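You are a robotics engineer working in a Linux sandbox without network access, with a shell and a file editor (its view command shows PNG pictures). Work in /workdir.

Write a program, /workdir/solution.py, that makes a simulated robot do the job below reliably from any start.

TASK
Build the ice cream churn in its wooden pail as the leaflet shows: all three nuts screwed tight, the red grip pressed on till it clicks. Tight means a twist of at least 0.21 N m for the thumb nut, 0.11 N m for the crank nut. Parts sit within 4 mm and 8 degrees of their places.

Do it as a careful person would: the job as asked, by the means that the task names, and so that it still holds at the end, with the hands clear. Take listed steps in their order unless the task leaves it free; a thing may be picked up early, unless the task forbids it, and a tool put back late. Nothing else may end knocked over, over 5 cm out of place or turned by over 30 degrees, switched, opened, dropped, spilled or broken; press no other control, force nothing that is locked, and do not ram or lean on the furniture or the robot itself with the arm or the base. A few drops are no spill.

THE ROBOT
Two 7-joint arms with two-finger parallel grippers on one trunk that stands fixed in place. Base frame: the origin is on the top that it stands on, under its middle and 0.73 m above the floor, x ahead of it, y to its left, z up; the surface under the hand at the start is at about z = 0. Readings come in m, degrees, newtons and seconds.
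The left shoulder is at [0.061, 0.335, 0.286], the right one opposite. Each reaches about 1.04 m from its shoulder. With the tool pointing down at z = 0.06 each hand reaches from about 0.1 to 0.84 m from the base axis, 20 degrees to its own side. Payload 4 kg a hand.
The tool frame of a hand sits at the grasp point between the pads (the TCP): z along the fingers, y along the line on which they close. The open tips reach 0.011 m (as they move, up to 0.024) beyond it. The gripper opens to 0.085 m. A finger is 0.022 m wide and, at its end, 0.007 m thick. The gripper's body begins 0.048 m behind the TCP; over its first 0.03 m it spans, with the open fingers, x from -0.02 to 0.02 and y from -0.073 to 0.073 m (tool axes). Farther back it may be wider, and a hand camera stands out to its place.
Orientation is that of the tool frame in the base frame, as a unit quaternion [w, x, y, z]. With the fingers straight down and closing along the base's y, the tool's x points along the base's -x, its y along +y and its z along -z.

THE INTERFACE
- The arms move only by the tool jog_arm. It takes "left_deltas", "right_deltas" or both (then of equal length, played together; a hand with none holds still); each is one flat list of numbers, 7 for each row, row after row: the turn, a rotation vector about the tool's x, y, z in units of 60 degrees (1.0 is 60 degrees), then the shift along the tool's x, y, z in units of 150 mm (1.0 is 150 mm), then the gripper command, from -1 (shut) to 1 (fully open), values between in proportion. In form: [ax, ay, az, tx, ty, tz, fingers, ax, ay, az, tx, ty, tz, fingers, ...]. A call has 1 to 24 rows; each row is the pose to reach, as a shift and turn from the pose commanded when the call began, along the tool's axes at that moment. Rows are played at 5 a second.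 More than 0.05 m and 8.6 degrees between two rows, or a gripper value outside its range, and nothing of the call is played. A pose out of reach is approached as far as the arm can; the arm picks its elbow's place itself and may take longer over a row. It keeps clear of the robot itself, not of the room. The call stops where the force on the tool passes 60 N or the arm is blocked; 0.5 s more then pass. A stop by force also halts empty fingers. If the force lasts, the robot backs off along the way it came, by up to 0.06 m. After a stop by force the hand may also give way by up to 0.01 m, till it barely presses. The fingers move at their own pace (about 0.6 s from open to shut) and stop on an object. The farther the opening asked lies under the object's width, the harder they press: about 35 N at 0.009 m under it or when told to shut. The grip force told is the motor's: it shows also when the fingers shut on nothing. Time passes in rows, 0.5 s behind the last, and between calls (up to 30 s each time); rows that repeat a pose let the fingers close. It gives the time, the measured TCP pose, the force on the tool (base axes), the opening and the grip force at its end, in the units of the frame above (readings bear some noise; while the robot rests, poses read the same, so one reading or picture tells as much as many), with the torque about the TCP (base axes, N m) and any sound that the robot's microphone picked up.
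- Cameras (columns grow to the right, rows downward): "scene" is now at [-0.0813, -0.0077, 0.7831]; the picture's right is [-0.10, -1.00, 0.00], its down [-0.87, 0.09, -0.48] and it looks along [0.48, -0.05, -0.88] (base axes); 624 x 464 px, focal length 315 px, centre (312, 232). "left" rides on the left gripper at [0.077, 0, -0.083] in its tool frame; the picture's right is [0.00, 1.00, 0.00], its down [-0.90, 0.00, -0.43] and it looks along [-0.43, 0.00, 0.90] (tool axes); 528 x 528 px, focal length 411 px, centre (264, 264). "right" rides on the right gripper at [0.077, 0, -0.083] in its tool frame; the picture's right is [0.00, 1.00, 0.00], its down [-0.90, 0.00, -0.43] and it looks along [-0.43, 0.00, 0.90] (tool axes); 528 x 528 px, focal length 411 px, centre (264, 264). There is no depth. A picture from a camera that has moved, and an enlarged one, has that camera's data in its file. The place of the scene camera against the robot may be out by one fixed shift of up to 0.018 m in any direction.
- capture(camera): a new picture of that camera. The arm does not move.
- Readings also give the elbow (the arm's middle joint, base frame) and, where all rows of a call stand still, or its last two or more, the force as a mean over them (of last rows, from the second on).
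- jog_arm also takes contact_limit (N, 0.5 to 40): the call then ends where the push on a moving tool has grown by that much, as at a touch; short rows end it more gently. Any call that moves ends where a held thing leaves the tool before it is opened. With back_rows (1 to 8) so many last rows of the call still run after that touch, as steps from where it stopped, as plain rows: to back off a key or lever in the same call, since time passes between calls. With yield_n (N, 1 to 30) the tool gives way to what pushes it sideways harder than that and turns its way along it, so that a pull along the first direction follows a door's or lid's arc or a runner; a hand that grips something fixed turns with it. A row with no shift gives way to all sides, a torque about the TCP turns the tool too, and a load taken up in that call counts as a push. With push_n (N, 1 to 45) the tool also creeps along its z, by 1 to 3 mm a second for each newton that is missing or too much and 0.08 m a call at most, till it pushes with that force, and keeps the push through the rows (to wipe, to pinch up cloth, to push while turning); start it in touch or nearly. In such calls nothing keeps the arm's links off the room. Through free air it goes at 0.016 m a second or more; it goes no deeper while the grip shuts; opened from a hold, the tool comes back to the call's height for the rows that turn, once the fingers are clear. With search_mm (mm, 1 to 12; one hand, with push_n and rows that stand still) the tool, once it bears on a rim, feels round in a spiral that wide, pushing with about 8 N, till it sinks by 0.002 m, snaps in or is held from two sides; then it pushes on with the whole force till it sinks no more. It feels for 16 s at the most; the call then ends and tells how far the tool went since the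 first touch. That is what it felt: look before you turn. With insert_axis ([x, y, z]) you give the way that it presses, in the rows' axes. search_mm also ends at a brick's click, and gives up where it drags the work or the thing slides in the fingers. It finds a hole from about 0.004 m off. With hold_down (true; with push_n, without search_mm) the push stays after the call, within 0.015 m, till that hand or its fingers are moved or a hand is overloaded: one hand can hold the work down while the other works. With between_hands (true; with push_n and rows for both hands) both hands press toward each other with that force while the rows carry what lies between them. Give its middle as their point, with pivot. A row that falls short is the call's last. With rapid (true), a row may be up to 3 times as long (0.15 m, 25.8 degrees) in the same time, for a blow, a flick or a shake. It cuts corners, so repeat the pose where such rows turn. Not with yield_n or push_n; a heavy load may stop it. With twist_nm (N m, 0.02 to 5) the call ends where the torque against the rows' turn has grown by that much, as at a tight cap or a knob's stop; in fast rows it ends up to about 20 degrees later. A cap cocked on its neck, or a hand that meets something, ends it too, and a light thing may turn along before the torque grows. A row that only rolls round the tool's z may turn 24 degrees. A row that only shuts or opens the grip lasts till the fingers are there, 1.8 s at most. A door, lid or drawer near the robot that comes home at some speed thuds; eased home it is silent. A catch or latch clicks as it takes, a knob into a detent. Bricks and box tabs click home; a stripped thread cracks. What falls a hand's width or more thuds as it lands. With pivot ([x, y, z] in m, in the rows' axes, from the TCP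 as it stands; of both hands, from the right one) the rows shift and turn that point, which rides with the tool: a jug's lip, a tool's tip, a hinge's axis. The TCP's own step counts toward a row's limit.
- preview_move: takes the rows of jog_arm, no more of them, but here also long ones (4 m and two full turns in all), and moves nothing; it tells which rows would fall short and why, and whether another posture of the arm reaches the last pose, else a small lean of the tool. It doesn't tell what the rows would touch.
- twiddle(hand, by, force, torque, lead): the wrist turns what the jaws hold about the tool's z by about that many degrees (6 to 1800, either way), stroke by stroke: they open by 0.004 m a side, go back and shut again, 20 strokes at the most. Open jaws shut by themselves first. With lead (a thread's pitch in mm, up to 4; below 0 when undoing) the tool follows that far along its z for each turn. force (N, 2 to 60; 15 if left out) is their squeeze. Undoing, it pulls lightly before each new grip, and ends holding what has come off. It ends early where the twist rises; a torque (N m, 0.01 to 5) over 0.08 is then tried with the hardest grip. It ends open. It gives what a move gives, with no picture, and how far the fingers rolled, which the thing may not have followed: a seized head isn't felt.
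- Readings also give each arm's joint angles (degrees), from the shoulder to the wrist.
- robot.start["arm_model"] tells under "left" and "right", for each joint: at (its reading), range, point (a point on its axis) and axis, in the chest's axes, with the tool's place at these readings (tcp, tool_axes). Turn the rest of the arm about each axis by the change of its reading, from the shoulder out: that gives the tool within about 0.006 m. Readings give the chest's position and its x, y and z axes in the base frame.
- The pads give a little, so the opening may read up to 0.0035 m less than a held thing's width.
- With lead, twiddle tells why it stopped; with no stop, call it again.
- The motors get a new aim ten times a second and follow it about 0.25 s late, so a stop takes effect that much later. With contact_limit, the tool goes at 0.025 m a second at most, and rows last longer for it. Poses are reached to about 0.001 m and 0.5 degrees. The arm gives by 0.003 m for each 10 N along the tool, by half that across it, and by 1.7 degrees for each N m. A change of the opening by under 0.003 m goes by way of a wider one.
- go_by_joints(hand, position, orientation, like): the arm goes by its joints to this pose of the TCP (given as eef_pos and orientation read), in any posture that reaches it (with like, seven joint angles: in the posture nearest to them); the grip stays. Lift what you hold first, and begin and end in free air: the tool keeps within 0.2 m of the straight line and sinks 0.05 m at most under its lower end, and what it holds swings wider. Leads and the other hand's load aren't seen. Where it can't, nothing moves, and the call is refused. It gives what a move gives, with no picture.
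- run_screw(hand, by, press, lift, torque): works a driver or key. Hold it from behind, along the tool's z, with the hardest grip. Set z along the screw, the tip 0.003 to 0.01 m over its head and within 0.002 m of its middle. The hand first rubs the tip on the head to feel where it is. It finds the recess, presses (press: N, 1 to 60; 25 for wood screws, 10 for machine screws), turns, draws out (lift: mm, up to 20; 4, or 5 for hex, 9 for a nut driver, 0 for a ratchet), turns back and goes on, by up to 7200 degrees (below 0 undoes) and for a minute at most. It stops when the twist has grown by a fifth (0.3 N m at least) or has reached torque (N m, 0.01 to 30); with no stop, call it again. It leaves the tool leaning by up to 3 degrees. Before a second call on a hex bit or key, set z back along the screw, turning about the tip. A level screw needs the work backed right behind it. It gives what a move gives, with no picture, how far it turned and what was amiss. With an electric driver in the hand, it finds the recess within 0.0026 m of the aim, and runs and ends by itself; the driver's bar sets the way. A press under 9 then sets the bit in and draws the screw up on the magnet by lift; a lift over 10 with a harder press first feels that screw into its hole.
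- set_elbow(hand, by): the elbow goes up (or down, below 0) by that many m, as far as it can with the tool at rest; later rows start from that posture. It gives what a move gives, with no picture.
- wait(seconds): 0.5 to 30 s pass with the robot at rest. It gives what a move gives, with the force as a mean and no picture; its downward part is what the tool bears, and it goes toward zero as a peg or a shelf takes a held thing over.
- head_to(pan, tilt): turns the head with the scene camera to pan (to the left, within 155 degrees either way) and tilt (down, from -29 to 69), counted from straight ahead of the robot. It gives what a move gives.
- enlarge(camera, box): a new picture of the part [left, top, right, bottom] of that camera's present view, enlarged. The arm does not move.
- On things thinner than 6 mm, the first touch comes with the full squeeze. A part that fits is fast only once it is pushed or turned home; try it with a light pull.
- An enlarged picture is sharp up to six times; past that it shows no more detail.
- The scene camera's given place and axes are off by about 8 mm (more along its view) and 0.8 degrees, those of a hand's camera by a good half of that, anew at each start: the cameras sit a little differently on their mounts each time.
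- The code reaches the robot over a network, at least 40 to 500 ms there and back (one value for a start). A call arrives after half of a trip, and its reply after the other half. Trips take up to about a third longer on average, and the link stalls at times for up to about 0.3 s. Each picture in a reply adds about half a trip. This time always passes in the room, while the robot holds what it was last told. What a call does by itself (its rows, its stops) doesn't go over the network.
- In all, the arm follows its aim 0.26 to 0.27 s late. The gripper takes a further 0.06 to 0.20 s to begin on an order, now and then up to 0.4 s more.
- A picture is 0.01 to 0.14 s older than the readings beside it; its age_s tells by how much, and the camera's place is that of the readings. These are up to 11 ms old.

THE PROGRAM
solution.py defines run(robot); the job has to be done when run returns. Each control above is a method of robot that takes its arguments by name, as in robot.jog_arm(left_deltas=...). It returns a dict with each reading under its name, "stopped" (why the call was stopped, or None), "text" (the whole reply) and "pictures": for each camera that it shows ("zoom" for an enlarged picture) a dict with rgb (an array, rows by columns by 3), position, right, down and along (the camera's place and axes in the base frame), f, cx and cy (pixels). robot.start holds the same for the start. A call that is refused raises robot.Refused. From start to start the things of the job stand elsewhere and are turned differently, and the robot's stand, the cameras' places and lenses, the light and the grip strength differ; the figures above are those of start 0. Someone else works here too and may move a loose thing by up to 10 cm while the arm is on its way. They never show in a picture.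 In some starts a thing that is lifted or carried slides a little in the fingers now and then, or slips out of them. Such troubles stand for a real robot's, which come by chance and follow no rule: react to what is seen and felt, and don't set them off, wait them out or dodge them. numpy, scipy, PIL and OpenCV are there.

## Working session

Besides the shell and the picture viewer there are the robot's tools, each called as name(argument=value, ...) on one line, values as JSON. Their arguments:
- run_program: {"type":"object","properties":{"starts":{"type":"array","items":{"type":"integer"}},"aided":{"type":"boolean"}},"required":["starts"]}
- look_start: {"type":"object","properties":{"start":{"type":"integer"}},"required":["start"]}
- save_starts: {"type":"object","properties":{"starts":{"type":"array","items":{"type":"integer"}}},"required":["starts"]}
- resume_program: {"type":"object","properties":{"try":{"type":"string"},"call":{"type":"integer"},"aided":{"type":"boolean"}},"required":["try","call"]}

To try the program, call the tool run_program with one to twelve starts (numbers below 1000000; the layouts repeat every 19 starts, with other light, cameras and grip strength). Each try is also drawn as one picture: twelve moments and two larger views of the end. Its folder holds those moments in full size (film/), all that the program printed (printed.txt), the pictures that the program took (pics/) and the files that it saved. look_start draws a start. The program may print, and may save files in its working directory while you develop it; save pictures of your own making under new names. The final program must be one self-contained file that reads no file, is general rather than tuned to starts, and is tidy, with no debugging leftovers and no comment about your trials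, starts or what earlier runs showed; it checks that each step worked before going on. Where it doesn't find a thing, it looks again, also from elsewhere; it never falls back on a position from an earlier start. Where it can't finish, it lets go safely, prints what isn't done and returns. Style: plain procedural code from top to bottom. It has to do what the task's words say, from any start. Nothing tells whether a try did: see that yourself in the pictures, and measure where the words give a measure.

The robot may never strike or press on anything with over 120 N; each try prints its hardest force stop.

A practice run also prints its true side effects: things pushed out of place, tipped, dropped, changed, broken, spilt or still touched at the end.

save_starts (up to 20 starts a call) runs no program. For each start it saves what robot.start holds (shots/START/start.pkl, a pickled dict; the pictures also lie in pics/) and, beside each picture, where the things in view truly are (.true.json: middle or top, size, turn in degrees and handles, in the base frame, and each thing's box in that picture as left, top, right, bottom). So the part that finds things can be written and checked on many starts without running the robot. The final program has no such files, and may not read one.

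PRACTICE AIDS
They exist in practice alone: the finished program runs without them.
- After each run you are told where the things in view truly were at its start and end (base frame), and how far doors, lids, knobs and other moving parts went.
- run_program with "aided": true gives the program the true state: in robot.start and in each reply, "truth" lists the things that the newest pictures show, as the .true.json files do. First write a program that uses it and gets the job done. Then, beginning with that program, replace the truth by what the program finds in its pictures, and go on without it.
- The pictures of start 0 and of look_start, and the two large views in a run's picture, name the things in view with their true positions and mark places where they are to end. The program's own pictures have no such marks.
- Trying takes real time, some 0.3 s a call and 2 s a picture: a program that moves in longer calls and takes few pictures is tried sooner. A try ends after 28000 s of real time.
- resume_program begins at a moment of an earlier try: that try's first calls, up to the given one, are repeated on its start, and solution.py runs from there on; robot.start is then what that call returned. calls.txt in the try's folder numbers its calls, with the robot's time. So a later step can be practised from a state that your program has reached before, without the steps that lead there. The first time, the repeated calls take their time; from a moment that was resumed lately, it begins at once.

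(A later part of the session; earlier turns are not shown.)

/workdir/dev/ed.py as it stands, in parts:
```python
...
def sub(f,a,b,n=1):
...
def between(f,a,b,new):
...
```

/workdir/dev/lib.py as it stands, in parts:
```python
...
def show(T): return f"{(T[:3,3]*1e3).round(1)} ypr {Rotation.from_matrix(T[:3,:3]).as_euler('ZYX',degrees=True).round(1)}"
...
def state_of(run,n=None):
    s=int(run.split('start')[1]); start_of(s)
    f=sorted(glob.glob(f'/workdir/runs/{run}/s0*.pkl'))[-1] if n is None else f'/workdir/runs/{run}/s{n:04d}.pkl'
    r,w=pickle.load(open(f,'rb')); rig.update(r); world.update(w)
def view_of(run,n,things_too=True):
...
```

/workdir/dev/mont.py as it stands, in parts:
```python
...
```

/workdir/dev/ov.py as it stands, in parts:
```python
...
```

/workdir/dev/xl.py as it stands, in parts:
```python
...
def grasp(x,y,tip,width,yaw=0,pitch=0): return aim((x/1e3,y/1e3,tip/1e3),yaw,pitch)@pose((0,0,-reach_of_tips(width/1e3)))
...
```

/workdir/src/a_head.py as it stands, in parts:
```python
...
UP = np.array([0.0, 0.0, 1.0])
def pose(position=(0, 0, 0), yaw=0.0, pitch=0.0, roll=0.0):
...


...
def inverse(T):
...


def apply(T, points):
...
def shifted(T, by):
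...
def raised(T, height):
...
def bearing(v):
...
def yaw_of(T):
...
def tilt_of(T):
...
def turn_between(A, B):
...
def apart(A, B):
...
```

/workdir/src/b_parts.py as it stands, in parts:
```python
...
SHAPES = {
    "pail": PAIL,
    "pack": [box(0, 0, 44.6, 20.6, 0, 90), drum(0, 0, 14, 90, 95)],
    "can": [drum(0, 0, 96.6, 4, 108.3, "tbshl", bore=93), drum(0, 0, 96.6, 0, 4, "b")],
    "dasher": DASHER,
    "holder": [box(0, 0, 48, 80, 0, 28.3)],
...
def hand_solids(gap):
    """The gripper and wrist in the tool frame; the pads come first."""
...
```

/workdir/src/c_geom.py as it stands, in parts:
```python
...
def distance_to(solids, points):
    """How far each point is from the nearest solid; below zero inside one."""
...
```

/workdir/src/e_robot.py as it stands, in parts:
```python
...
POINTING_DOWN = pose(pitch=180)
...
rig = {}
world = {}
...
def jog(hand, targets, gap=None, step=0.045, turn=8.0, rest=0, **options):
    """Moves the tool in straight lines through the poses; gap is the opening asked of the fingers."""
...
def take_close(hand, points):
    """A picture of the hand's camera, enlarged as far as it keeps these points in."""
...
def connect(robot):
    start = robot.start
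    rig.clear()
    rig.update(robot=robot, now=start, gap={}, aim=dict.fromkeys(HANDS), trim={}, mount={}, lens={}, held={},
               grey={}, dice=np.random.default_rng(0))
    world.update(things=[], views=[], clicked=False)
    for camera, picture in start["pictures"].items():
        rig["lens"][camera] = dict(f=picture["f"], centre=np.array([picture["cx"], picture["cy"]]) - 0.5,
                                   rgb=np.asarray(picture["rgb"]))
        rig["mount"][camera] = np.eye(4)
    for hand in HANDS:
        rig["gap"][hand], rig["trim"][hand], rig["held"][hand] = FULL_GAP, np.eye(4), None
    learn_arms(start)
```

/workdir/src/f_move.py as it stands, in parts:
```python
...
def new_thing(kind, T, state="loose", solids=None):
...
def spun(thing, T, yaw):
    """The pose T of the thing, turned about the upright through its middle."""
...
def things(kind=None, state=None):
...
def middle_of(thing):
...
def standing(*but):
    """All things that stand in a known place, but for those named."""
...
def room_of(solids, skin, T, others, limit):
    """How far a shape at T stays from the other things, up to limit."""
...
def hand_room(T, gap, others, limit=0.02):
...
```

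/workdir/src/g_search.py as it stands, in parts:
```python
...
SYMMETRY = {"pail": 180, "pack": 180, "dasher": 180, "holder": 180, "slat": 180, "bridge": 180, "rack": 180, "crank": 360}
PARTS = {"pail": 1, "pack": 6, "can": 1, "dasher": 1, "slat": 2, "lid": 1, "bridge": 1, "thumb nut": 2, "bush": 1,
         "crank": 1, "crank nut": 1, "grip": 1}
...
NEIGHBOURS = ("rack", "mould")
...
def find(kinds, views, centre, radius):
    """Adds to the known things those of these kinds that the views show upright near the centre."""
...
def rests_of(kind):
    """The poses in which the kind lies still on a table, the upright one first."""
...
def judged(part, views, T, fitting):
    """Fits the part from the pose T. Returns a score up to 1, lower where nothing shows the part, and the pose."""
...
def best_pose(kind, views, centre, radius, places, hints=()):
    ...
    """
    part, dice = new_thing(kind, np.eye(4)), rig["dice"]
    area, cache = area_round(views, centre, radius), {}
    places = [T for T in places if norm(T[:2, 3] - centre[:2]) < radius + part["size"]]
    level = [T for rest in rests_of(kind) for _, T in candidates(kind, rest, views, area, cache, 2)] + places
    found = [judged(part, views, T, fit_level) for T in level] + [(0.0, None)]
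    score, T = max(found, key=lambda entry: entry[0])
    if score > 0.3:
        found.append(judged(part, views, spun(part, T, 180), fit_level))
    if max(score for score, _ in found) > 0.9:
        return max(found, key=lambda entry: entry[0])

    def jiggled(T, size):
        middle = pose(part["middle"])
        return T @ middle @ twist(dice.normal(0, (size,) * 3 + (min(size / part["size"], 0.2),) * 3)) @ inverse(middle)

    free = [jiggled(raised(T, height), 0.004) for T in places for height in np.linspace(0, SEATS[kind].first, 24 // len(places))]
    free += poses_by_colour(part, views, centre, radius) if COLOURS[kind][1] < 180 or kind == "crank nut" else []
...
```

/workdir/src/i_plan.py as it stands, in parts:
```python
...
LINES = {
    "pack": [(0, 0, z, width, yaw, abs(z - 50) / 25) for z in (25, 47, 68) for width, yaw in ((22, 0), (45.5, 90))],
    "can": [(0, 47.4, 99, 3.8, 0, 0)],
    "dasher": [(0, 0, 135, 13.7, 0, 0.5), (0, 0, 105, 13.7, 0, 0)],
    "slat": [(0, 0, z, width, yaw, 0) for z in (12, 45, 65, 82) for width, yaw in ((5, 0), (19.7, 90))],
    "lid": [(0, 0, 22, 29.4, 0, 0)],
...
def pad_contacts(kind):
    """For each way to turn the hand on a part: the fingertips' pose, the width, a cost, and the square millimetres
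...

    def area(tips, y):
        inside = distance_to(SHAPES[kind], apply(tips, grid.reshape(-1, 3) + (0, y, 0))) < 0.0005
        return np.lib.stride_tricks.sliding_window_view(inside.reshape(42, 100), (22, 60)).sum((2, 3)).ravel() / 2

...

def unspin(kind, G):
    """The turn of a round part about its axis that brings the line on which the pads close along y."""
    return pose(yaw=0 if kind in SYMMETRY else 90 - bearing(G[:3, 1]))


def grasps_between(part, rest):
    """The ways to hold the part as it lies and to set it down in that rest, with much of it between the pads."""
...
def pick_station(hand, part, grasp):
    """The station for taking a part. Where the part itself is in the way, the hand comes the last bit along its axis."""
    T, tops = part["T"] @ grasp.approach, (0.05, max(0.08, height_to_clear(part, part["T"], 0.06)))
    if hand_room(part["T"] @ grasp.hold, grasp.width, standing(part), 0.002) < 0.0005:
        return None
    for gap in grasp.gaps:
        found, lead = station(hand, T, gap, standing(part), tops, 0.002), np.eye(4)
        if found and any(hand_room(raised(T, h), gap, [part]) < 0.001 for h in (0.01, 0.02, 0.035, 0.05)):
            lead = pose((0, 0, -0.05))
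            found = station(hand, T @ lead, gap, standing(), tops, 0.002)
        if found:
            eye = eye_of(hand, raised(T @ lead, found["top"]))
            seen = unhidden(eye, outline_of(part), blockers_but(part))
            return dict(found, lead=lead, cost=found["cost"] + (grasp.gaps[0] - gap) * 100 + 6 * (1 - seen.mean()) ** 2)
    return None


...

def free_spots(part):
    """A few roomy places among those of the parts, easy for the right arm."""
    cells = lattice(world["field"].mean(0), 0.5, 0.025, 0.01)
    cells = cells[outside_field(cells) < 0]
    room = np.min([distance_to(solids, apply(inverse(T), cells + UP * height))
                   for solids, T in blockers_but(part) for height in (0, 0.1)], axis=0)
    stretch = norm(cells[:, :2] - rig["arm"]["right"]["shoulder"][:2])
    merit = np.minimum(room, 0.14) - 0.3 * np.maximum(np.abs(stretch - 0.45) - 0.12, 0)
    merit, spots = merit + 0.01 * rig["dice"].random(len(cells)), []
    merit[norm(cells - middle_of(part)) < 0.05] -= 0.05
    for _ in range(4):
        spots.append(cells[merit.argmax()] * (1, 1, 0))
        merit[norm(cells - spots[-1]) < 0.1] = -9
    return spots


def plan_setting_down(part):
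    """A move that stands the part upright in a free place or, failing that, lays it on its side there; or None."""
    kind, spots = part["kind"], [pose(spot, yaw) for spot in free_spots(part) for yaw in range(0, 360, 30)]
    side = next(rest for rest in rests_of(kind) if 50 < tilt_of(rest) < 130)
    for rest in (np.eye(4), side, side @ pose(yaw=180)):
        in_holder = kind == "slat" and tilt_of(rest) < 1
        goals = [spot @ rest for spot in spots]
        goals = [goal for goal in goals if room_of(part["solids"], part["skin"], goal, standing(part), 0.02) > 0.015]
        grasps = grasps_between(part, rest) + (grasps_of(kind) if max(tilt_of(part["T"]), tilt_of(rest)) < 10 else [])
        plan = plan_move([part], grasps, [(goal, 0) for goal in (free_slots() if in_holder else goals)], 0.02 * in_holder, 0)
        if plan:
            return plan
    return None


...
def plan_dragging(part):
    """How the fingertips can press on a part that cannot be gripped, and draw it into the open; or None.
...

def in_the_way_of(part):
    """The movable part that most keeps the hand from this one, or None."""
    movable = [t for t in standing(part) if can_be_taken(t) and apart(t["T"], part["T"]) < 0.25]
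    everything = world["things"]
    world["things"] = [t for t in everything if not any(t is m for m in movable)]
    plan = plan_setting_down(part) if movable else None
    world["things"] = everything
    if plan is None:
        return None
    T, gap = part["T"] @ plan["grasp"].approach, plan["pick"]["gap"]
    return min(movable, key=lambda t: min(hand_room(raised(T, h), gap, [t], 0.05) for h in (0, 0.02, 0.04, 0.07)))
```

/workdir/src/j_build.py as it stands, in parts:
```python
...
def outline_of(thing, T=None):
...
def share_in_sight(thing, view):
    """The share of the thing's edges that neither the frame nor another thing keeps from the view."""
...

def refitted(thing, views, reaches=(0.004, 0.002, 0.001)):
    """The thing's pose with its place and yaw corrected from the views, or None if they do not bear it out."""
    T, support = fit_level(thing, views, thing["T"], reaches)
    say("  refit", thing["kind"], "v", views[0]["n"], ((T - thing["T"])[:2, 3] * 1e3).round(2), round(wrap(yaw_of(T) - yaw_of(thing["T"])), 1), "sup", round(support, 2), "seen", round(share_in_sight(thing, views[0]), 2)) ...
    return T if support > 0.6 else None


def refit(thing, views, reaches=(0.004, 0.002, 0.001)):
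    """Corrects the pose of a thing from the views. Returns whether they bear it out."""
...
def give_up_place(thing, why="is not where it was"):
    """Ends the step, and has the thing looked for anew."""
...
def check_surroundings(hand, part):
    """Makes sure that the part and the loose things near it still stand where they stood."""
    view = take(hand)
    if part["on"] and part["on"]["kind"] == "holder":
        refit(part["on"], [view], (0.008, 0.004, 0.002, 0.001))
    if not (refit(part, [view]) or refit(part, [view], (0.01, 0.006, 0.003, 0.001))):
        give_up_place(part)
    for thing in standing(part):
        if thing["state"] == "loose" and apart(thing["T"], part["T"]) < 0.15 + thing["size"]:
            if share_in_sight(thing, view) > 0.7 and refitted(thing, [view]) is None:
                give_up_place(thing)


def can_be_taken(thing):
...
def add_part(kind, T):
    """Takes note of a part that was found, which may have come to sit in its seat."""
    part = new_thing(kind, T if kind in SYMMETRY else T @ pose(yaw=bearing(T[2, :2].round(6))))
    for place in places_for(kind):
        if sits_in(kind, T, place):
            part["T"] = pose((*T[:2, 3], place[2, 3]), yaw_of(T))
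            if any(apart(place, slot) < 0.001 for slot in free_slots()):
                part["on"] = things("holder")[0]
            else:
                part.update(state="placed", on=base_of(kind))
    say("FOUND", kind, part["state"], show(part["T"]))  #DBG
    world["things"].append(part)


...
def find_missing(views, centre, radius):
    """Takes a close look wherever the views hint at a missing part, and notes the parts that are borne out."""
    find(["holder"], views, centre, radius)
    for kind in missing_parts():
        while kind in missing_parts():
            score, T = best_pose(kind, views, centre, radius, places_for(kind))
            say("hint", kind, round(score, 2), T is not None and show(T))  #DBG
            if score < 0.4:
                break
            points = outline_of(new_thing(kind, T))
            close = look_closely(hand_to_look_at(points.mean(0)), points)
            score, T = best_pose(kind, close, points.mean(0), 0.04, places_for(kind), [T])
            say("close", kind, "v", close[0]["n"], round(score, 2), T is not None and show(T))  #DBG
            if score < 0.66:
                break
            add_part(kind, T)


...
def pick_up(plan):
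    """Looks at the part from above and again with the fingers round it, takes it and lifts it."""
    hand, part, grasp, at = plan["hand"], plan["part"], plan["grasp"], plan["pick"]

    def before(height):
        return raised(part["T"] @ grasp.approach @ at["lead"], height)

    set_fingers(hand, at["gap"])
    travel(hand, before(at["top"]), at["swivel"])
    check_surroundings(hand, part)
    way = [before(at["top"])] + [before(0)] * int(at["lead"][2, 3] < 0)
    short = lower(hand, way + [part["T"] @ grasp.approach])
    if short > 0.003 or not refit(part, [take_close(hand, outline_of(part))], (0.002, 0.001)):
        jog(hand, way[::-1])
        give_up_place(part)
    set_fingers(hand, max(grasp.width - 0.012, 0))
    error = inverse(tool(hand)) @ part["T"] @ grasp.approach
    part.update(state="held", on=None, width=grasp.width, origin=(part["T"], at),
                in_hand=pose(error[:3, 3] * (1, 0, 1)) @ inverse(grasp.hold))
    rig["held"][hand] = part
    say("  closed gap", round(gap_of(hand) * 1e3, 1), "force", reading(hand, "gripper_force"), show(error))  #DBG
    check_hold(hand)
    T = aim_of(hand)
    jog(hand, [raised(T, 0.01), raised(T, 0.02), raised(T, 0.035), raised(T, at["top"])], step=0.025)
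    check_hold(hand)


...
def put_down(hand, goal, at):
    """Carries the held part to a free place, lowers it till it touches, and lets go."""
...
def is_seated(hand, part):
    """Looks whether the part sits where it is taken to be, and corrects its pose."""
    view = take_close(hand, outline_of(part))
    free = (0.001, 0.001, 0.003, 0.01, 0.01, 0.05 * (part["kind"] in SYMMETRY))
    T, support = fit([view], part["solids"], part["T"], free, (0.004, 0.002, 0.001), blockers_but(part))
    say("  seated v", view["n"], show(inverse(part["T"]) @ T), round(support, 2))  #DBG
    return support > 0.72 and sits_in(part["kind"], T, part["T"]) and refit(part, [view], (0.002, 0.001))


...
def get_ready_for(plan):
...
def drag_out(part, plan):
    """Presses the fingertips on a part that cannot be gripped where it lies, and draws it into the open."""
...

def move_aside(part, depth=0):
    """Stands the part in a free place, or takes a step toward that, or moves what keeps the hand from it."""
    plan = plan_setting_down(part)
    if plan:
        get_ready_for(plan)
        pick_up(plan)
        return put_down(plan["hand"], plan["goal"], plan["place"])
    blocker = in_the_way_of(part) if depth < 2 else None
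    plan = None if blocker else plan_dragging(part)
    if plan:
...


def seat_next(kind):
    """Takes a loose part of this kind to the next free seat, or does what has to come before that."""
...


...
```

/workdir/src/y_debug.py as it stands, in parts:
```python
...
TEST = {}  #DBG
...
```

View /workdir/view/a.png

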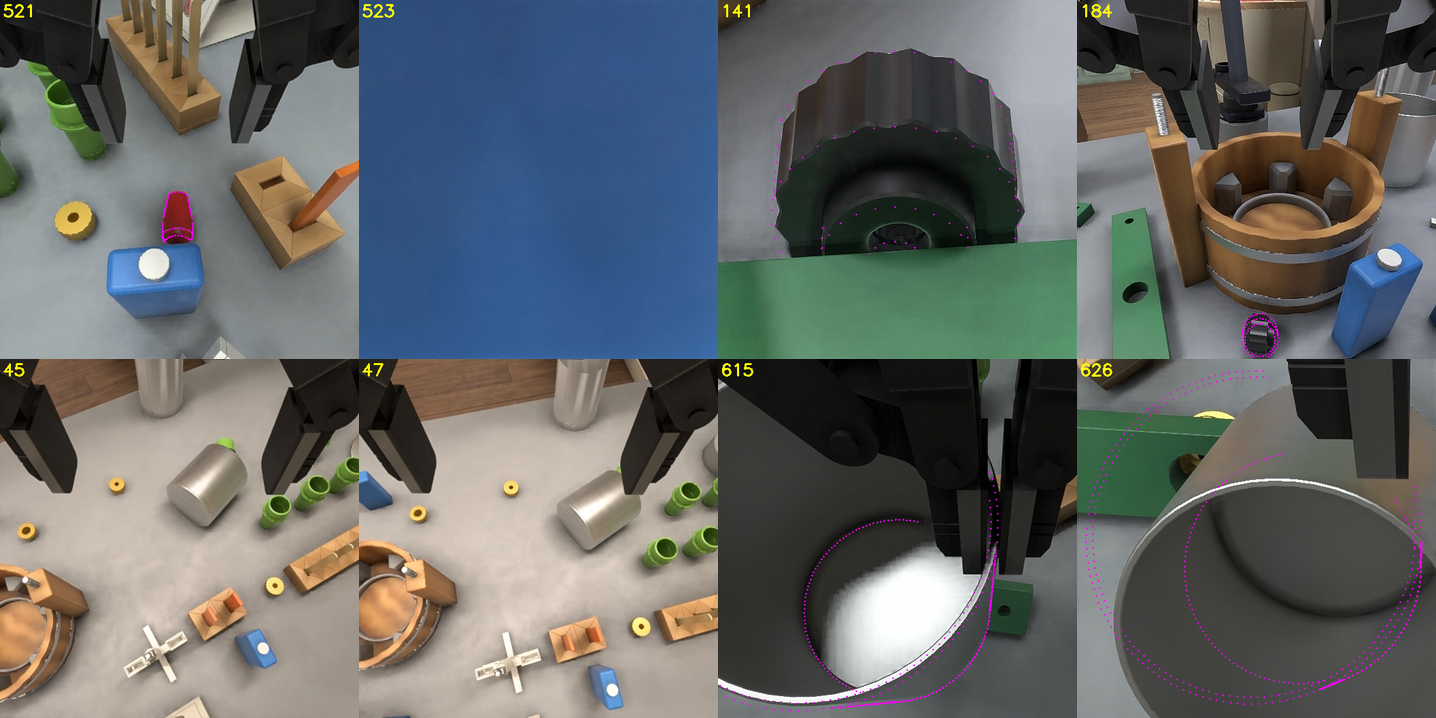

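```bash
cd /workdir; cat dev/t42.py; cat dev/ed.py; cat > dev/t44.py <<'E'
exec(open('/workdir/dev/lib.py').read())
state_of('040_start106',490)
part=new_thing('crank nut',pose((0.693,-0.414,0.024),140,0,180)); world['things'].append(part)
print([(t['kind'],(t['T'][:3,3]*1e3).round().tolist(),round(yaw_of(t['T']))) for t in standing(part) if apart(t['T'],part['T'])<0.3])
for rest in rests_of('crank nut')[2:]:
  for r in (rest, rest@pose(yaw=180)):
    g=grasps_between(part,r); seen=set()
    for x in g:
        a,b=part['T']@x.hold, r@unspin('bush',x.hold)@x.hold
        k=(round(tilt_of(a)),round(tilt_of(b)),round(x.width*1e3),round(float(x.cost),1),round(float(hand_room(a,x.gaps[1],[])*1e3),1),round(float(hand_room(b,x.width+0.008,[])*1e3),1))
        if k not in seen and min(k[4:])>0: seen.add(k); print(round(tilt_of(r)),k)
E
python3 dev/t44.py; python3 dev/t42.py 040_start105:177:crank_nut
```

```text
"close best_pose on saved views: run:n:kind ..."
exec(open('/workdir/dev/lib.py').read())
import re
for a in sys.argv[1:]:
    run,n,kind=a.split(':'); n=int(n); kind=kind.replace('_',' ')
    st=[int(f[-8:-4]) for f in sorted(glob.glob(f'/workdir/runs/{run}/s0*.pkl'))]; state_of(run,next((s for s in st if s>=n),st[-1]))
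    ns=[int(f[-8:-4]) for f in sorted(glob.glob(f'/workdir/runs/{run}/v*.pkl'))]; ns=[m for m in ns if m>=n][:3]
    vs=[view_of(run,m) for m in ns]
    l=[l for l in open(f'/workdir/runs/{run}/log.txt') if f'close {kind} v {n} ' in l][0]
    x=[float(s) for s in re.findall(r'-?\d+\.?\d*',l.split(f'v {n} ')[1])]; T0=pose(np.array(x[1:4])/1e3,*x[4:7])
    TEST['props']=[]; t0=time.time(); c=apply(T0,new_thing(kind,T0)['middle'])
    s,T=best_pose(kind,vs,c,0.04,[],[T0])
    riv=[p for p in TEST['props'] if len(p)==6]; axis=lambda sh: pose((0,0,0),*[float(q) for q in re.findall(r'-?\d+\.?\d*',sh.split('ypr')[1])])[:3,2]
    other_=max([p[0] for p in riv if axis(p[2])@T[:3,2]<0],default=0)
    print(a,'was',x[0],T0[:3,2].round(2),'now',round(s,2),T[:3,2].round(2),(apply(T,new_thing(kind,T)['middle'])*1e3).round(),'rival',other_,round(time.time()-t0,1),flush=True)
import os
def _p(f): return f if os.path.exists(f) else f'/workdir/src/{f}.py'
def sub(f,a,b,n=1):
    f=_p(f); s=open(f).read(); assert s.count(a)>=1,(f,a); open(f,'w').write(s.replace(a,b) if n==0 else s.replace(a,b,n))
def between(f,a,b,new):
    f=_p(f); s=open(f).read(); i=s.index(a); j=s.index(b,i) if b else len(s); open(f,'w').write(s[:i]+new+s[j:])
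[('pail', [591.0, -400.0, 0.0], 134), ('lid', [715.0, -653.0, 0.0], 0), ('pack', [657.0, -575.0, -0.0], 76), ('pack', [717.0, -280.0, 0.0], 123), ('pack', [760.0, -352.0, -0.0], 72), ('pack', [835.0, -423.0, 0.0], 82), ('crank', [871.0, -569.0, 0.0], 140), ('leaflet', [739.0, -249.0, 0.0], 45), ('wall', [739.0, -249.0, 0.0], 45), ('dasher', [407.0, -344.0, -0.0], 179), ('grip', [556.0, -532.0, 9.0], -167), ('pack', [454.0, -540.0, 0.0], -30)]
90 (135, 135, 28, 2.3, 5.4, 5.1)
90 (135, 135, 28, 2.8, 7.8, 9.0)
90 (135, 135, 28, 7.6, 12.8, 13.9)
90 (120, 150, 28, 2.2, 5.2, 5.3)
90 (120, 150, 28, 2.7, 6.2, 11.0)
90 (120, 150, 28, 7.6, 9.7, 17.1)
90 (135, 135, 28, 2.3, 5.4, 5.1)
90 (135, 135, 28, 2.8, 7.8, 9.0)
90 (135, 135, 28, 7.6, 12.8, 13.9)
90 (150, 120, 28, 2.3, 5.7, 5.0)
90 (150, 120, 28, 2.9, 10.0, 7.5)
90 (150, 120, 28, 7.3, 16.1, 11.0)
040_start105:177:crank_nut was 0.68 [ 0.65 -0.29  0.7 ] now 0.7 [ 0.77 -0.49  0.41] [ 366. -126.   13.] rival 0.64 6.3
```

```bash
cd /workdir; rm -f view/a.png; python3 dev/ov.py 040_start105 4 0.68 177 179 181 186:crank_nut; cat src/d_fit.py | sed -n 60,139p
```

```text
    if along is not None:
        keep &= np.abs(tangents @ T[:3, :3].T @ along) > 0.6
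    return points[keep], tangents[keep]


def edge_normals(view, T, points, tangents):
    pixels, depth = project(view, apply(T, points))
    along = project(view, apply(T, points + 1e-4 * tangents))[0] - pixels
    along /= np.maximum(norm(along), 1e-9)[:, None]
    return pixels, np.c_[-along[:, 1], along[:, 0]], depth / view["f"]


def find_edges(view, pixels, normals, reach):
    """The nearest clear edge across each point, within reach pixels: its offset and its strength."""
    image, blur = smooth(view, max(reach / 6, 0.4 * view["zoom"], 0.7))
    step = max(0.5, reach / 12)
    count = int(np.ceil(reach / step)) + 1
    offsets = np.arange(-count - 1, count + 2) * step
    across = pixels[:, None] + offsets[None, :, None] * normals[:, None]
    along = np.c_[normals[:, 1], -normals[:, 0]][:, None] * 1.5 * blur
    profile = sum(sample(image, across + k * along) for k in (-1, 0, 1)) / 3
    slope = norm(profile[:, 2:] - profile[:, :-2]) / (2 * step) * (blur + 0.5)
    inner, offsets = slope[:, 1:-1], offsets[2:-2]
    peaks = np.where((inner >= slope[:, :-2]) & (inner > slope[:, 2:]), inner, 0)
    best = np.argmax(np.sqrt(peaks) * np.exp(-(offsets / reach) ** 2), axis=1)
    rows = np.arange(len(pixels))
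    a, b, c = slope[rows, best], slope[rows, best + 1], slope[rows, best + 2]
    return offsets[best] + step * np.clip(0.5 * (a - c) / np.minimum(a - 2 * b + c, -1e-9), -1, 1), peaks[rows, best]


def edge_misses(view, T, points, tangents, reach):
    """For each edge point: how far off the picture's edge is, the spread allowed, its weight, and the way across."""
    pixels, normals, size = edge_normals(view, T, points, tangents)
    span = max(reach / np.median(size), 1.5)
    offset, strength = find_edges(view, pixels, normals, span)
    across = np.c_[normals, -(normals * (pixels - view["centre"])).sum(1) / view["f"]] @ view["pose"][:3, :3].T
    return np.c_[offset * size, 0.4 * span * size, np.minimum(strength / CLEAR_EDGE, 1) ** 2], across


def slopes_in(frame, places, across):
    """How the places move across their edges for a shift along and a turn about each axis of the frame."""
    local = across @ frame[:3, :3]
    return np.c_[local, np.cross(apply(inverse(frame), places), local)]


def robust_step(slopes, misses, spread, moved):
    """The change that best removes the misses, paying no heed to stray edges; and the share that it suits."""
    miss, scale, weight = misses.T
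    change = np.zeros(len(spread))
    for k in range(8):
        w = weight / scale ** 2 / (1 + ((miss - slopes @ change) / scale / (3 if k < 2 else 1)) ** 2) ** 2 / 4
        change = np.linalg.solve(slopes.T @ (slopes * w[:, None]) + np.diag(spread ** -2.0),
                                 slopes.T @ (w * miss) - moved / spread ** 2)
    return change, float(np.mean(np.sqrt(weight) * (np.abs(miss - slopes @ change) < 2 * scale)))


def fit(views, solids, T, free, reaches, blockers=(), spacing=0.002, frame=None, along=None):
    """Moves the shape till its edges lie on those in the pictures.

    free gives the expected error of T along and about the axes of frame, or the shape's own (0 where it is known).
    Returns the pose and the share of the visible edge points that an edge in the picture bears out.
    """
    axes = np.flatnonzero(free)
    frame = T if frame is None else frame
    offset, moved, support = inverse(frame) @ T, np.zeros(6), 0.0
    for reach in reaches:
        seen = [(view, *visible_edges(view, solids, T, blockers, spacing, along)) for view in views]
        seen = [entry for entry in seen if len(entry[1]) >= 6]
        if not seen:
            return T, 0.0
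        for _ in range(2):
            found = [edge_misses(view, T, points, tangents, reach) for view, points, tangents in seen]
            misses, across = (np.vstack(column) for column in zip(*found))
            slopes = slopes_in(frame @ twist(moved), apply(T, np.vstack([points for _, points, _ in seen])), across)
            change, support = robust_step(slopes[:, axes], misses, np.array(free, float)[axes], moved[axes])
            moved[axes] += change
            T = frame @ twist(moved) @ offset
    return T, support
```

View /workdir/view/a.png

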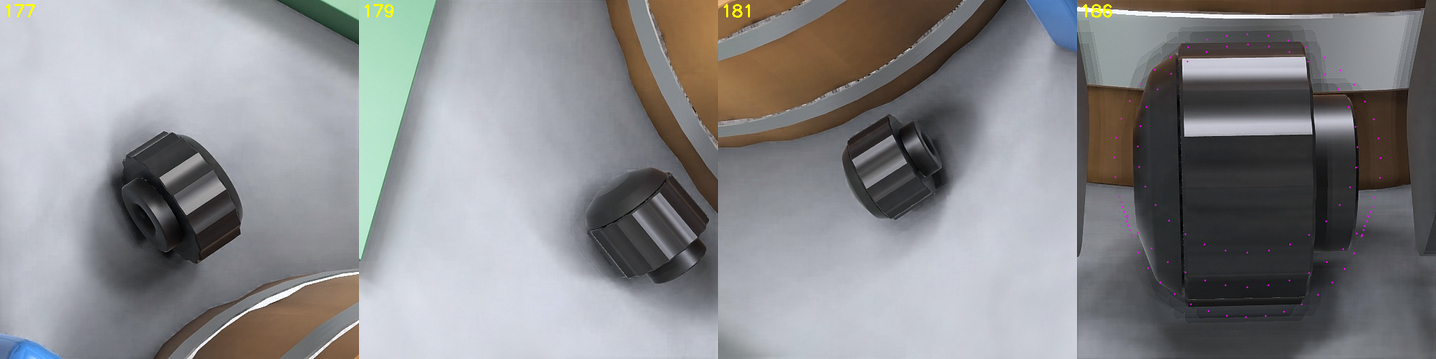

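```bash
cd /workdir; cp -r src src_bak6; cat > /tmp/e.py <<'E'
exec(open('/workdir/dev/ed.py').read())
sub('g_search','''        found.append(judged(part, views, spun(part, T, 180), fit_level))
''','''        rests = [shifted(rest, (apply(T, part["middle"]) - apply(rest, part["middle"])) * (1, 1, 0))
                 for rest in rests_of(kind) if 5 < tilt_of(rest) < 175 and part["size"] < 0.03]
        turned = [spun(part, T, 180)] + [spun(part, rest, yaw) for rest in rests for yaw in range(0, 360, 30)]
        found += [judged(part, views, T, fit_level) for T in turned]
''')
between('i_plan','    def area(tips, y):','def unspin','''    def area(mask):
        return np.lib.stride_tricks.sliding_window_view(mask.reshape(42, 100), (22, 60)).sum((2, 3)).ravel() / 2

    for line, flip, pitch in itertools.product(LINES[kind], (0, 180), range(0, 360, 15)):
        *point, width = np.array(line[:4]) / 1e3
        tips, touch = pose(point, line[4] + flip, pitch) @ POINTING_DOWN, []
        for y in (-width / 2 - 0.002, width / 2 + 0.002):
            away = distance_to(SHAPES[kind], apply(tips, np.vstack([(0, 0, 0), grid.reshape(-1, 3)]) + (0, y, 0)))
            touch.append(area(away[1:] < away[0] + 0.0003) * (area(away[1:] < away[0] - 0.002) == 0))
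        contacts.append((tips, width, line[5], np.min(touch, axis=0)))
    return contacts


''')
sub('i_plan','''            return dict(found, lead=lead, cost=found["cost"] + (grasp.gaps[0] - gap) * 100 + 6 * (1 - seen.mean()) ** 2)
''','''            bumps = sum(apart(T, B) < 0.025 and turn_between(T, B) < 25 for B in world["bumps"])
            cost = (grasp.gaps[0] - gap) * 100 + 6 * (1 - seen.mean()) ** 2 + 8 * bumps
            return dict(found, lead=lead, cost=found["cost"] + cost)
''')
sub('e_robot','world.update(things=[], views=[], clicked=False)','world.update(things=[], views=[], bumps=[], clicked=False)')
sub('i_plan','''def free_spots(part):
    """A few roomy places among those of the parts, easy for the right arm."""''','''def free_spots(part, reserved=()):
    """A few roomy places among those of the parts, easy for the right arm and away from the reserved shapes."""''')
sub('i_plan','''    room = np.min([distance_to(solids, apply(inverse(T), cells + UP * height))
                   for solids, T in blockers_but(part) for height in (0, 0.1)], axis=0)
''','''    shapes = blockers_but(part) + [(t["solids"], t["T"]) for t in reserved]
    room = np.min([distance_to(solids, apply(inverse(T), cells + UP * height))
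                   for solids, T in shapes for height in (0, 0.1)], axis=0)
''')
between('i_plan','def plan_setting_down(part):','        in_holder =','''def plan_setting_down(part, reserved=()):
    """A move that stands the part upright in a free place or, failing that, lays it on its side there; or None."""
    kind, spots = part["kind"], [pose(spot, yaw) for spot in free_spots(part, reserved) for yaw in range(0, 360, 30)]
    side = min(rests_of(kind)[:4], key=lambda rest: round(abs(tilt_of(rest) - 90)))
    others = standing(part) + list(reserved)
    for rest in (np.eye(4), side, side @ pose(yaw=180)):
''')
sub('i_plan','goal, standing(part), 0.02) > 0.015]','goal, others, 0.02) > 0.015]')
between('i_plan','def in_the_way_of(part):',None,'''def in_the_way_of(part):
    """The movable part that most keeps the hand from this one, and the room that the hand needs; or None."""
    movable = [t for t in standing(part) if can_be_taken(t) and apart(t["T"], part["T"]) < 0.25]
    everything = world["things"]
    world["things"] = [t for t in everything if not any(t is m for m in movable)]
    plan = plan_setting_down(part) if movable else None
    world["things"] = everything
    if plan is None:
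        return None
    T, gap = part["T"] @ plan["grasp"].approach, plan["pick"]["gap"]
    blocker = min(movable, key=lambda t: min(hand_room(raised(T, h), gap, [t], 0.05) for h in (0, 0.02, 0.04, 0.07)))
    return blocker, new_thing("hand", T, solids=hand_solids(gap))
''')
between('j_build','def move_aside(part, depth=0):','def seat_next','''def move_aside(part, reserved=()):
    """Stands the part in a free place, or takes a step toward that, or moves what keeps the hand from it."""
    plan = plan_setting_down(part, reserved)
    if plan:
        get_ready_for(plan)
        pick_up(plan)
        return put_down(plan["hand"], plan["goal"], plan["place"])
    blocked = in_the_way_of(part) if len(reserved) < 2 else None
    if blocked:
        return move_aside(blocked[0], (*reserved, blocked[1]))
    plan = plan_dragging(part)
    if plan:
        return drag_out(part, plan)
    near = [t for t in standing(part) if can_be_taken(t) and room_of(t["solids"], t["skin"], t["T"], [part], 0.05) < 0.04]
    if len(reserved) == 2 or not near:
        give_up_place(part, "cannot be reached")
    move_aside(near[rig["dice"].integers(len(near))], (*reserved, part))


''')
sub('j_build','''    if short > 0.003 or not refit(part, [take_close(hand, outline_of(part))], (0.002, 0.001)):
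        jog(hand, way[::-1])
''','''    view = take_close(hand, outline_of(part))
    if short > 0.003:
        world["bumps"].append(part["T"] @ grasp.approach)
    if short > 0.003 or share_in_sight(part, view) > 0.1 and not refit(part, [view], (0.002, 0.001)):
        jog(hand, way[::-1])
''')
sub('j_build','''    find(["holder"], views, centre, radius)
''','''    find(["holder"], views, centre, radius)
    find(NEIGHBOURS, views, centre, radius + 0.15)
''')
sub('j_build','''    part = new_thing(kind, T if kind in SYMMETRY else T @ pose(yaw=bearing(T[2, :2].round(6))))
''','''    part = new_thing(kind, T if kind in SYMMETRY else T @ pose(yaw=bearing(T[2, :2].round(6))))
    if kind in ("slat", "bridge") and tilt_of(T) > 100:
        part["T"] = T = T @ pose(2 * part["middle"], roll=180)
''')
sub('j_build','''def refitted(thing, views, reaches=(0.004, 0.002, 0.001)):''','''def refitted(thing, views, reaches=(0.004, 0.002, 0.001), least=0.6):''')
sub('j_build','return T if support > 0.6 else None','return T if support > least else None')
sub('j_build','refitted(thing, [view]) is None:','refitted(thing, [view], least=0.45) is None:')
sub('/workdir/dev/lib.py',"rig.update(r); world.update(w)","rig.update(r); world.update(w); world.setdefault('bumps',[])")
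E
python3 /tmp/e.py; cat > dev/t44.py <<'E'
exec(open('/workdir/dev/lib.py').read())
for k in list(PARTS)[1:]:
    s=min(rests_of(k)[:4], key=lambda rest: round(abs(tilt_of(rest) - 90))); print(k,round(tilt_of(s)),round(new_thing(k,s)['size'],3),(s[2,:3]).round(2),[ (round(w*1e3),int(max(t.max() for _,w2,_,t in pad_contacts(k) if w2==w))) for w in sorted({c[1] for c in pad_contacts(k)})])
def P(p): return p and (p['part']['kind'],p['hand'],round(p['cost'],1),show(p['grasp'].hold@POINTING_DOWN),show(p['goal']))
state_of('040_start106',114)
part=new_thing('bush',pose((0.353,-0.464,0.019),-60,0,180)); world['things'].append(part); t0=time.time()
p=plan_setting_down(part); print(P(p),time.time()-t0); part['T']=p['goal']; print(P(plan_setting_down(part)))
for run,n,kind in (('040_start107',249,'dasher'),('040_start106',349,'grip'),('040_start105',136,'crank nut')):
    state_of(run,n); part=things(kind)[0]
    for k in range(5):
        p=plan_setting_down(part)
        if not p:
            b=in_the_way_of(part); p=b and plan_setting_down(b[0],(b[1],))
        print(run,P(p))
        if not p or p['part'] is part and tilt_of(p['goal'])<1: break
        p['part']['T']=p['goal']
E
python3 dev/t44.py; python3 dev/t42.py 040_start105:177:crank_nut 040_start105:92:crank_nut 040_start105:112:crank_nut 040_start105:162:crank_nut
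```

```text
pack 90 0.053 [-0.  1.  0.] [(22, 660), (46, 660)]
can 90 0.073 [-1. -0.  0.] [(4, 360)]
dasher 103 0.103 [ 0.46 -0.86 -0.22] [(14, 161)]
slat 90 0.047 [-0.  1.  0.] [(5, 660), (20, 220)]
lid 90 0.055 [-1. -0.  0.] [(29, 150)]
bridge 90 0.122 [-0.  1.  0.] [(38, 540)]
thumb nut 90 0.017 [-1. -0.  0.] [(30, 93)]
bush 90 0.018 [-1.  0.  0.] [(18, 122), (30, 52)]
crank 90 0.05 [-0.07  1.    0.  ] [(8, 165), (18, 360), (26, 449)]
crank nut 90 0.015 [-1. -0.  0.] [(28, 94)]
grip 82 0.024 [-0.99  0.    0.14] [(24, 201)]
('bush', 'right', np.float64(10.6), '[ 6.9 12.  -8.5] ypr [ 60. -60. 180.]', '[ 393.7 -425.9   14.9] ypr [-120.  -30.   90.]') 6.037445068359375
('bush', 'left', np.float64(13.7), '[ 8.3 14.3 25.5] ypr [60. 60. -0.]', '[ 405. -243.    0.] ypr [60.  0.  0.]')
040_start107 ('can', 'right', np.float64(12.7), '[-47.4  -3.7 112.7] ypr [ 90. -15.   0.]', '[251.1 -77.6  48.2] ypr [ 90.   0. -90.]')
040_start107 ('pack', 'right', np.float64(1.1), '[ 0.  -0.  97.1] ypr [180.  -0.   0.]', '[ 474.1 -102.6    0. ] ypr [30.  0.  0.]')
040_start107 ('pack', 'right', np.float64(0.0), '[ 0.  -0.  97.1] ypr [180.  -0.   0.]', '[299.1 122.4   0. ] ypr [60.  0.  0.]')
040_start107 ('pack', 'right', np.float64(1.5), '[ 0.  -0.  97.1] ypr [180.  -0.   0.]', '[ 474.1 -102.6    0. ] ypr [30.  0.  0.]')
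040_start107 ('pack', 'right', np.float64(0.0), '[ 0.  -0.  97.1] ypr [180.  -0.   0.]', '[499.1 -77.6   0. ] ypr [30.  0.  0.]')
040_start106 ('pack', 'right', np.float64(0.1), '[-0.   0.  97.1] ypr [-0. -0.  0.]', '[ 355. -193.    0.] ypr [-150.    0.    0.]')
040_start106 ('grip', 'right', np.float64(12.1), '[11.  -0.   2.9] ypr [180.  30. 180.]', '[ 519.8 -560.6    8.5] ypr [-120.   -82.1   -0. ]')
040_start106 ('grip', 'right', np.float64(8.9), '[17.6 -0.  35.7] ypr [-0. 75. -0.]', '[ 505. -593.    0.] ypr [-180.    0.    0.]')
040_start105 None
040_start105:177:crank_nut was 0.68 [ 0.65 -0.29  0.7 ] now 0.85 [-0.51 -0.86  0.  ] [ 366. -126.   14.] rival 0.74 10.1
040_start105:92:crank_nut was 0.67 [0.71 0.02 0.7 ] now 0.76 [ 0.13  0.99 -0.  ] [ 326. -179.   15.] rival 0.69 9.6
040_start105:112:crank_nut was 0.78 [0.09 1.   0.04] now 0.82 [0.1 1.  0. ] [ 339. -180.   14.] rival 0.72 9.9
040_start105:162:crank_nut was 0.65 [ 0.68 -0.51  0.53] now 0.82 [-0.52 -0.85  0.  ] [ 366. -127.   14.] rival 0.77 10.2
```

```bash
cd /workdir; cat > /tmp/e.py <<'E'
exec(open('/workdir/dev/ed.py').read())
sub('i_plan','''    for rest in (np.eye(4), side, side @ pose(yaw=180)):
''','''    for rest in [np.eye(4)] + [side, side @ pose(yaw=180)] * (tilt_of(part["T"]) > 10):
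''')
sub('i_plan','''"""A move that stands the part upright in a free place or, failing that, lays it on its side there; or None."""''','''"""A move that stands the part upright in a free place or, failing that, lays a fallen one on its side; or None."""''')
E
python3 /tmp/e.py; cat > dev/t44.py <<'E'
exec(open('/workdir/dev/lib.py').read())
def P(p): return p and (p['part']['kind'],p['hand'],round(float(p['cost']),1),show(p['grasp'].hold@POINTING_DOWN),show(p['goal']))
for run,n,kind in (('040_start107',249,'dasher'),('040_start105',136,'crank nut')):
    state_of(run,n); part=things(kind)[0]
    print([(t['kind'],(t['T'][:3,3]*1e3).round().tolist()) for t in standing() if apart(t['T'],part['T'])<0.3])
    for k in range(4):
        p=plan_setting_down(part)
        if not p:
            b=in_the_way_of(part); print(b and (b[0]['kind'],show(b[1]['T']@POINTING_DOWN))); p=b and plan_setting_down(b[0],(b[1],))
        print(run,P(p))
        if not p: d=plan_dragging(part); print(d and show(d['way'][-1]))
        if not p or p['part'] is part and tilt_of(p['goal'])<1: break
        p['part']['T']=p['goal']
E
python3 dev/t44.py
```

```text
[('pail', [329.0, -200.0, 0.0]), ('pack', [453.0, -139.0, 0.0]), ('holder', [478.0, 101.0, 0.0]), ('pack', [361.0, 100.0, 0.0]), ('mould', [280.0, 259.0, 0.0]), ('mould', [364.0, 338.0, 0.0]), ('pack', [514.0, -188.0, 0.0]), ('mould', [364.0, 259.0, 0.0]), ('thumb nut', [327.0, 187.0, 0.0]), ('bush', [563.0, 80.0, 0.0]), ('slat', [474.0, 87.0, 8.0]), ('thumb nut', [236.0, 36.0, 0.0]), ('can', [249.0, -43.0, 0.0]), ('dasher', [336.0, 48.0, 43.0])]
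('can', '[372.6 -36.   48.8] ypr [-66.6  -2.4  -1.7]')
040_start107 None
[419.7  24.5  64.3] ypr [ 40.   0. 180.]
[('pail', [273.0, -58.0, 0.0]), ('bridge', [289.0, -212.0, 0.0]), ('lid', [290.0, -338.0, 0.0]), ('pack', [394.0, -49.0, 0.0]), ('pack', [398.0, -313.0, -0.0]), ('pack', [460.0, -238.0, 0.0]), ('pack', [422.0, 32.0, -0.0]), ('pack', [470.0, 26.0, 0.0]), ('crank', [139.0, -273.0, 0.0]), ('bush', [123.0, -56.0, 0.0]), ('grip', [502.0, -374.0, 0.0]), ('leaflet', [495.0, -51.0, 0.0]), ('wall', [495.0, -51.0, 0.0]), ('crank nut', [352.0, -193.0, 14.0])]
('bridge', '[ 352.6 -190.    29.4] ypr [ 85.4 -30.7  -0. ]')
040_start105 None
[ 418.9 -156.8   52.4] ypr [ 20.   0. 180.]
```

```bash
cd /workdir; cat > /tmp/e.py <<'E'
exec(open('/workdir/dev/ed.py').read())
between('i_plan','def in_the_way_of(part):',None,'''def plan_clearing(part, reserved=()):
    """A move that sets the part down in a free place, or else the one that most keeps the hand from it; or None."""
    plan, everything = plan_setting_down(part, reserved), world["things"]
    movable = [t for t in standing(part) if can_be_taken(t) and apart(t["T"], part["T"]) < 0.25]
    if plan or not movable or len(reserved) == 2:
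        return plan
    world["things"] = [t for t in everything if not any(t is m for m in movable)]
    plan = plan_setting_down(part)
    world["things"] = everything
    if plan is None or pick_station(plan["hand"], part, plan["grasp"]):
        return None
    T, gap = part["T"] @ plan["grasp"].approach, plan["pick"]["gap"]
    blocker = min(movable, key=lambda t: min(hand_room(raised(T, h), gap, [t], 0.05) for h in (0, 0.02, 0.04, 0.07)))
    return plan_clearing(blocker, (*reserved, new_thing("hand", T, solids=hand_solids(gap))))
''')
between('j_build','def move_aside(part, reserved=()):','def seat_next','''def move_aside(part):
    """Stands the part in a free place, or takes a step toward that, or moves what keeps the hand from it."""
    plan = plan_clearing(part)
    drag = None if plan else plan_dragging(part)
    if drag:
        return drag_out(part, drag)
    near = [t for t in standing(part) if can_be_taken(t) and room_of(t["solids"], t["skin"], t["T"], [part], 0.05) < 0.04]
    plan = plan or next(filter(None, (plan_clearing(near[k], (part,)) for k in rig["dice"].permutation(len(near)))), None)
    if plan is None:
        give_up_place(part, "cannot be reached")
    get_ready_for(plan)
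    pick_up(plan)
    put_down(plan["hand"], plan["goal"], plan["place"])


''')
E
python3 /tmp/e.py; cat > dev/t44.py <<'E'
exec(open('/workdir/dev/lib.py').read())
def P(p): return p and (p['part']['kind'],p['hand'],round(float(p['cost']),1),show(p['grasp'].hold@POINTING_DOWN),show(p['goal']))
for run,n,kind in (('040_start107',249,'dasher'),('040_start105',136,'crank nut'),('040_start109',230,'dasher')):
    state_of(run,n); part=things(kind)[0]
    for k in range(5):
        p=plan_clearing(part)
        print(run,P(p))
        if not p:
            d=plan_dragging(part); print(d and show(d['way'][-1]))
            if not d: break
            part['T']=d['way'][-1]@inverse(d['way'][0])@part['T']; continue
        if p['part'] is part and tilt_of(p['goal'])<1: break
        p['part']['T']=p['goal']
for run,n,n0 in (('040_start110',242,231),('040_start109',230,217)):
    state_of(run,n); vs=[view_of(run,m,False) for m in (n0,n0+2,n0+4)]; t0=time.time(); c=middle_of(things('dasher')[0])
    TEST['props']=[]; find(NEIGHBOURS,vs,c,0.4); print([(t['kind'],(t['T'][:3,3]*1e3).round().tolist()) for t in things() if t['kind'] in NEIGHBOURS],time.time()-t0)
    vs=[view_of(run,m,False) for m in (n-4,n-2,n)]
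    find(NEIGHBOURS,vs,c,0.4); print([(t['kind'],(t['T'][:3,3]*1e3).round().tolist()) for t in things() if t['kind'] in NEIGHBOURS])
    print([(p[0],(p[1][:2,3]*1e3).round().tolist(),np.round(p[3:],2).tolist()) for p in TEST['props'] if p[0]=='rack'])
E
python3 dev/t44.py
```

```text
040_start107 None
[419.7  24.5  64.3] ypr [ 40.   0. 180.]
040_start107 ('dasher', 'right', 10.0, '[-10.9 -18.9 105. ] ypr [ 60. -90.   0.]', '[474.1 -52.6   0. ] ypr [-90.   0.   0.]')
040_start105 None
[ 418.9 -156.8   52.4] ypr [ 20.   0. 180.]
040_start105 ('crank nut', 'right', 4.9, '[20.7 -0.  12. ] ypr [180. -90.   0.]', '[299.  224.3  13.7] ypr [ -0. -90.   0.]')
040_start105 ('crank nut', 'right', 4.3, '[20.7 -0.  12. ] ypr [180. -90.   0.]', '[ 449.  -125.7   13.7] ypr [ -0. -90.   0.]')
040_start105 ('crank nut', 'right', 4.2, '[20.7 -0.  12. ] ypr [180. -90.   0.]', '[ 397.4 -156.9   13.7] ypr [-30. -90.   0.]')
040_start105 ('crank nut', 'right', 4.5, '[20.7 -0.  12. ] ypr [180. -90.   0.]', '[ 449.  -125.7   13.7] ypr [ -0. -90.   0.]')
040_start109 ('dasher', 'left', 10.5, '[ -4.4  -7.5 127.8] ypr [ 60. -45.   0.]', '[450. 142.   0.] ypr [-150.    0.    0.]')
[('mould', [231.0, 209.0, 0.0]), ('mould', [316.0, 209.0, 0.0]), ('mould', [316.0, 289.0, 0.0])] 0.43596744537353516
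[('mould', [231.0, 209.0, 0.0]), ('mould', [316.0, 209.0, 0.0]), ('mould', [316.0, 289.0, 0.0])]
[('rack', [425.0, 244.0], [0.73, 0.38, 0.49, 0.97]), ('rack', [426.0, 211.0], [0.53, 0.29, 0.8, 0.98])]
[('mould', [280.0, 461.0, 0.0]), ('mould', [366.0, 461.0, 0.0]), ('rack', [476.0, 532.0, 0.0]), ('mould', [365.0, 541.0, 0.0])] 0.8711934089660645
[('mould', [280.0, 461.0, 0.0]), ('mould', [366.0, 461.0, 0.0]), ('rack', [476.0, 532.0, 0.0]), ('mould', [365.0, 541.0, 0.0])]
[('rack', [476.0, 532.0], [0.95, 0.68, 1.94, 0.92]), ('rack', [476.0, 563.0], [0.86, 0.68, 1.49, 0.83]), ('rack', [477.0, 513.0], [0.65, 0.63, 2.06, 0.92])]
```

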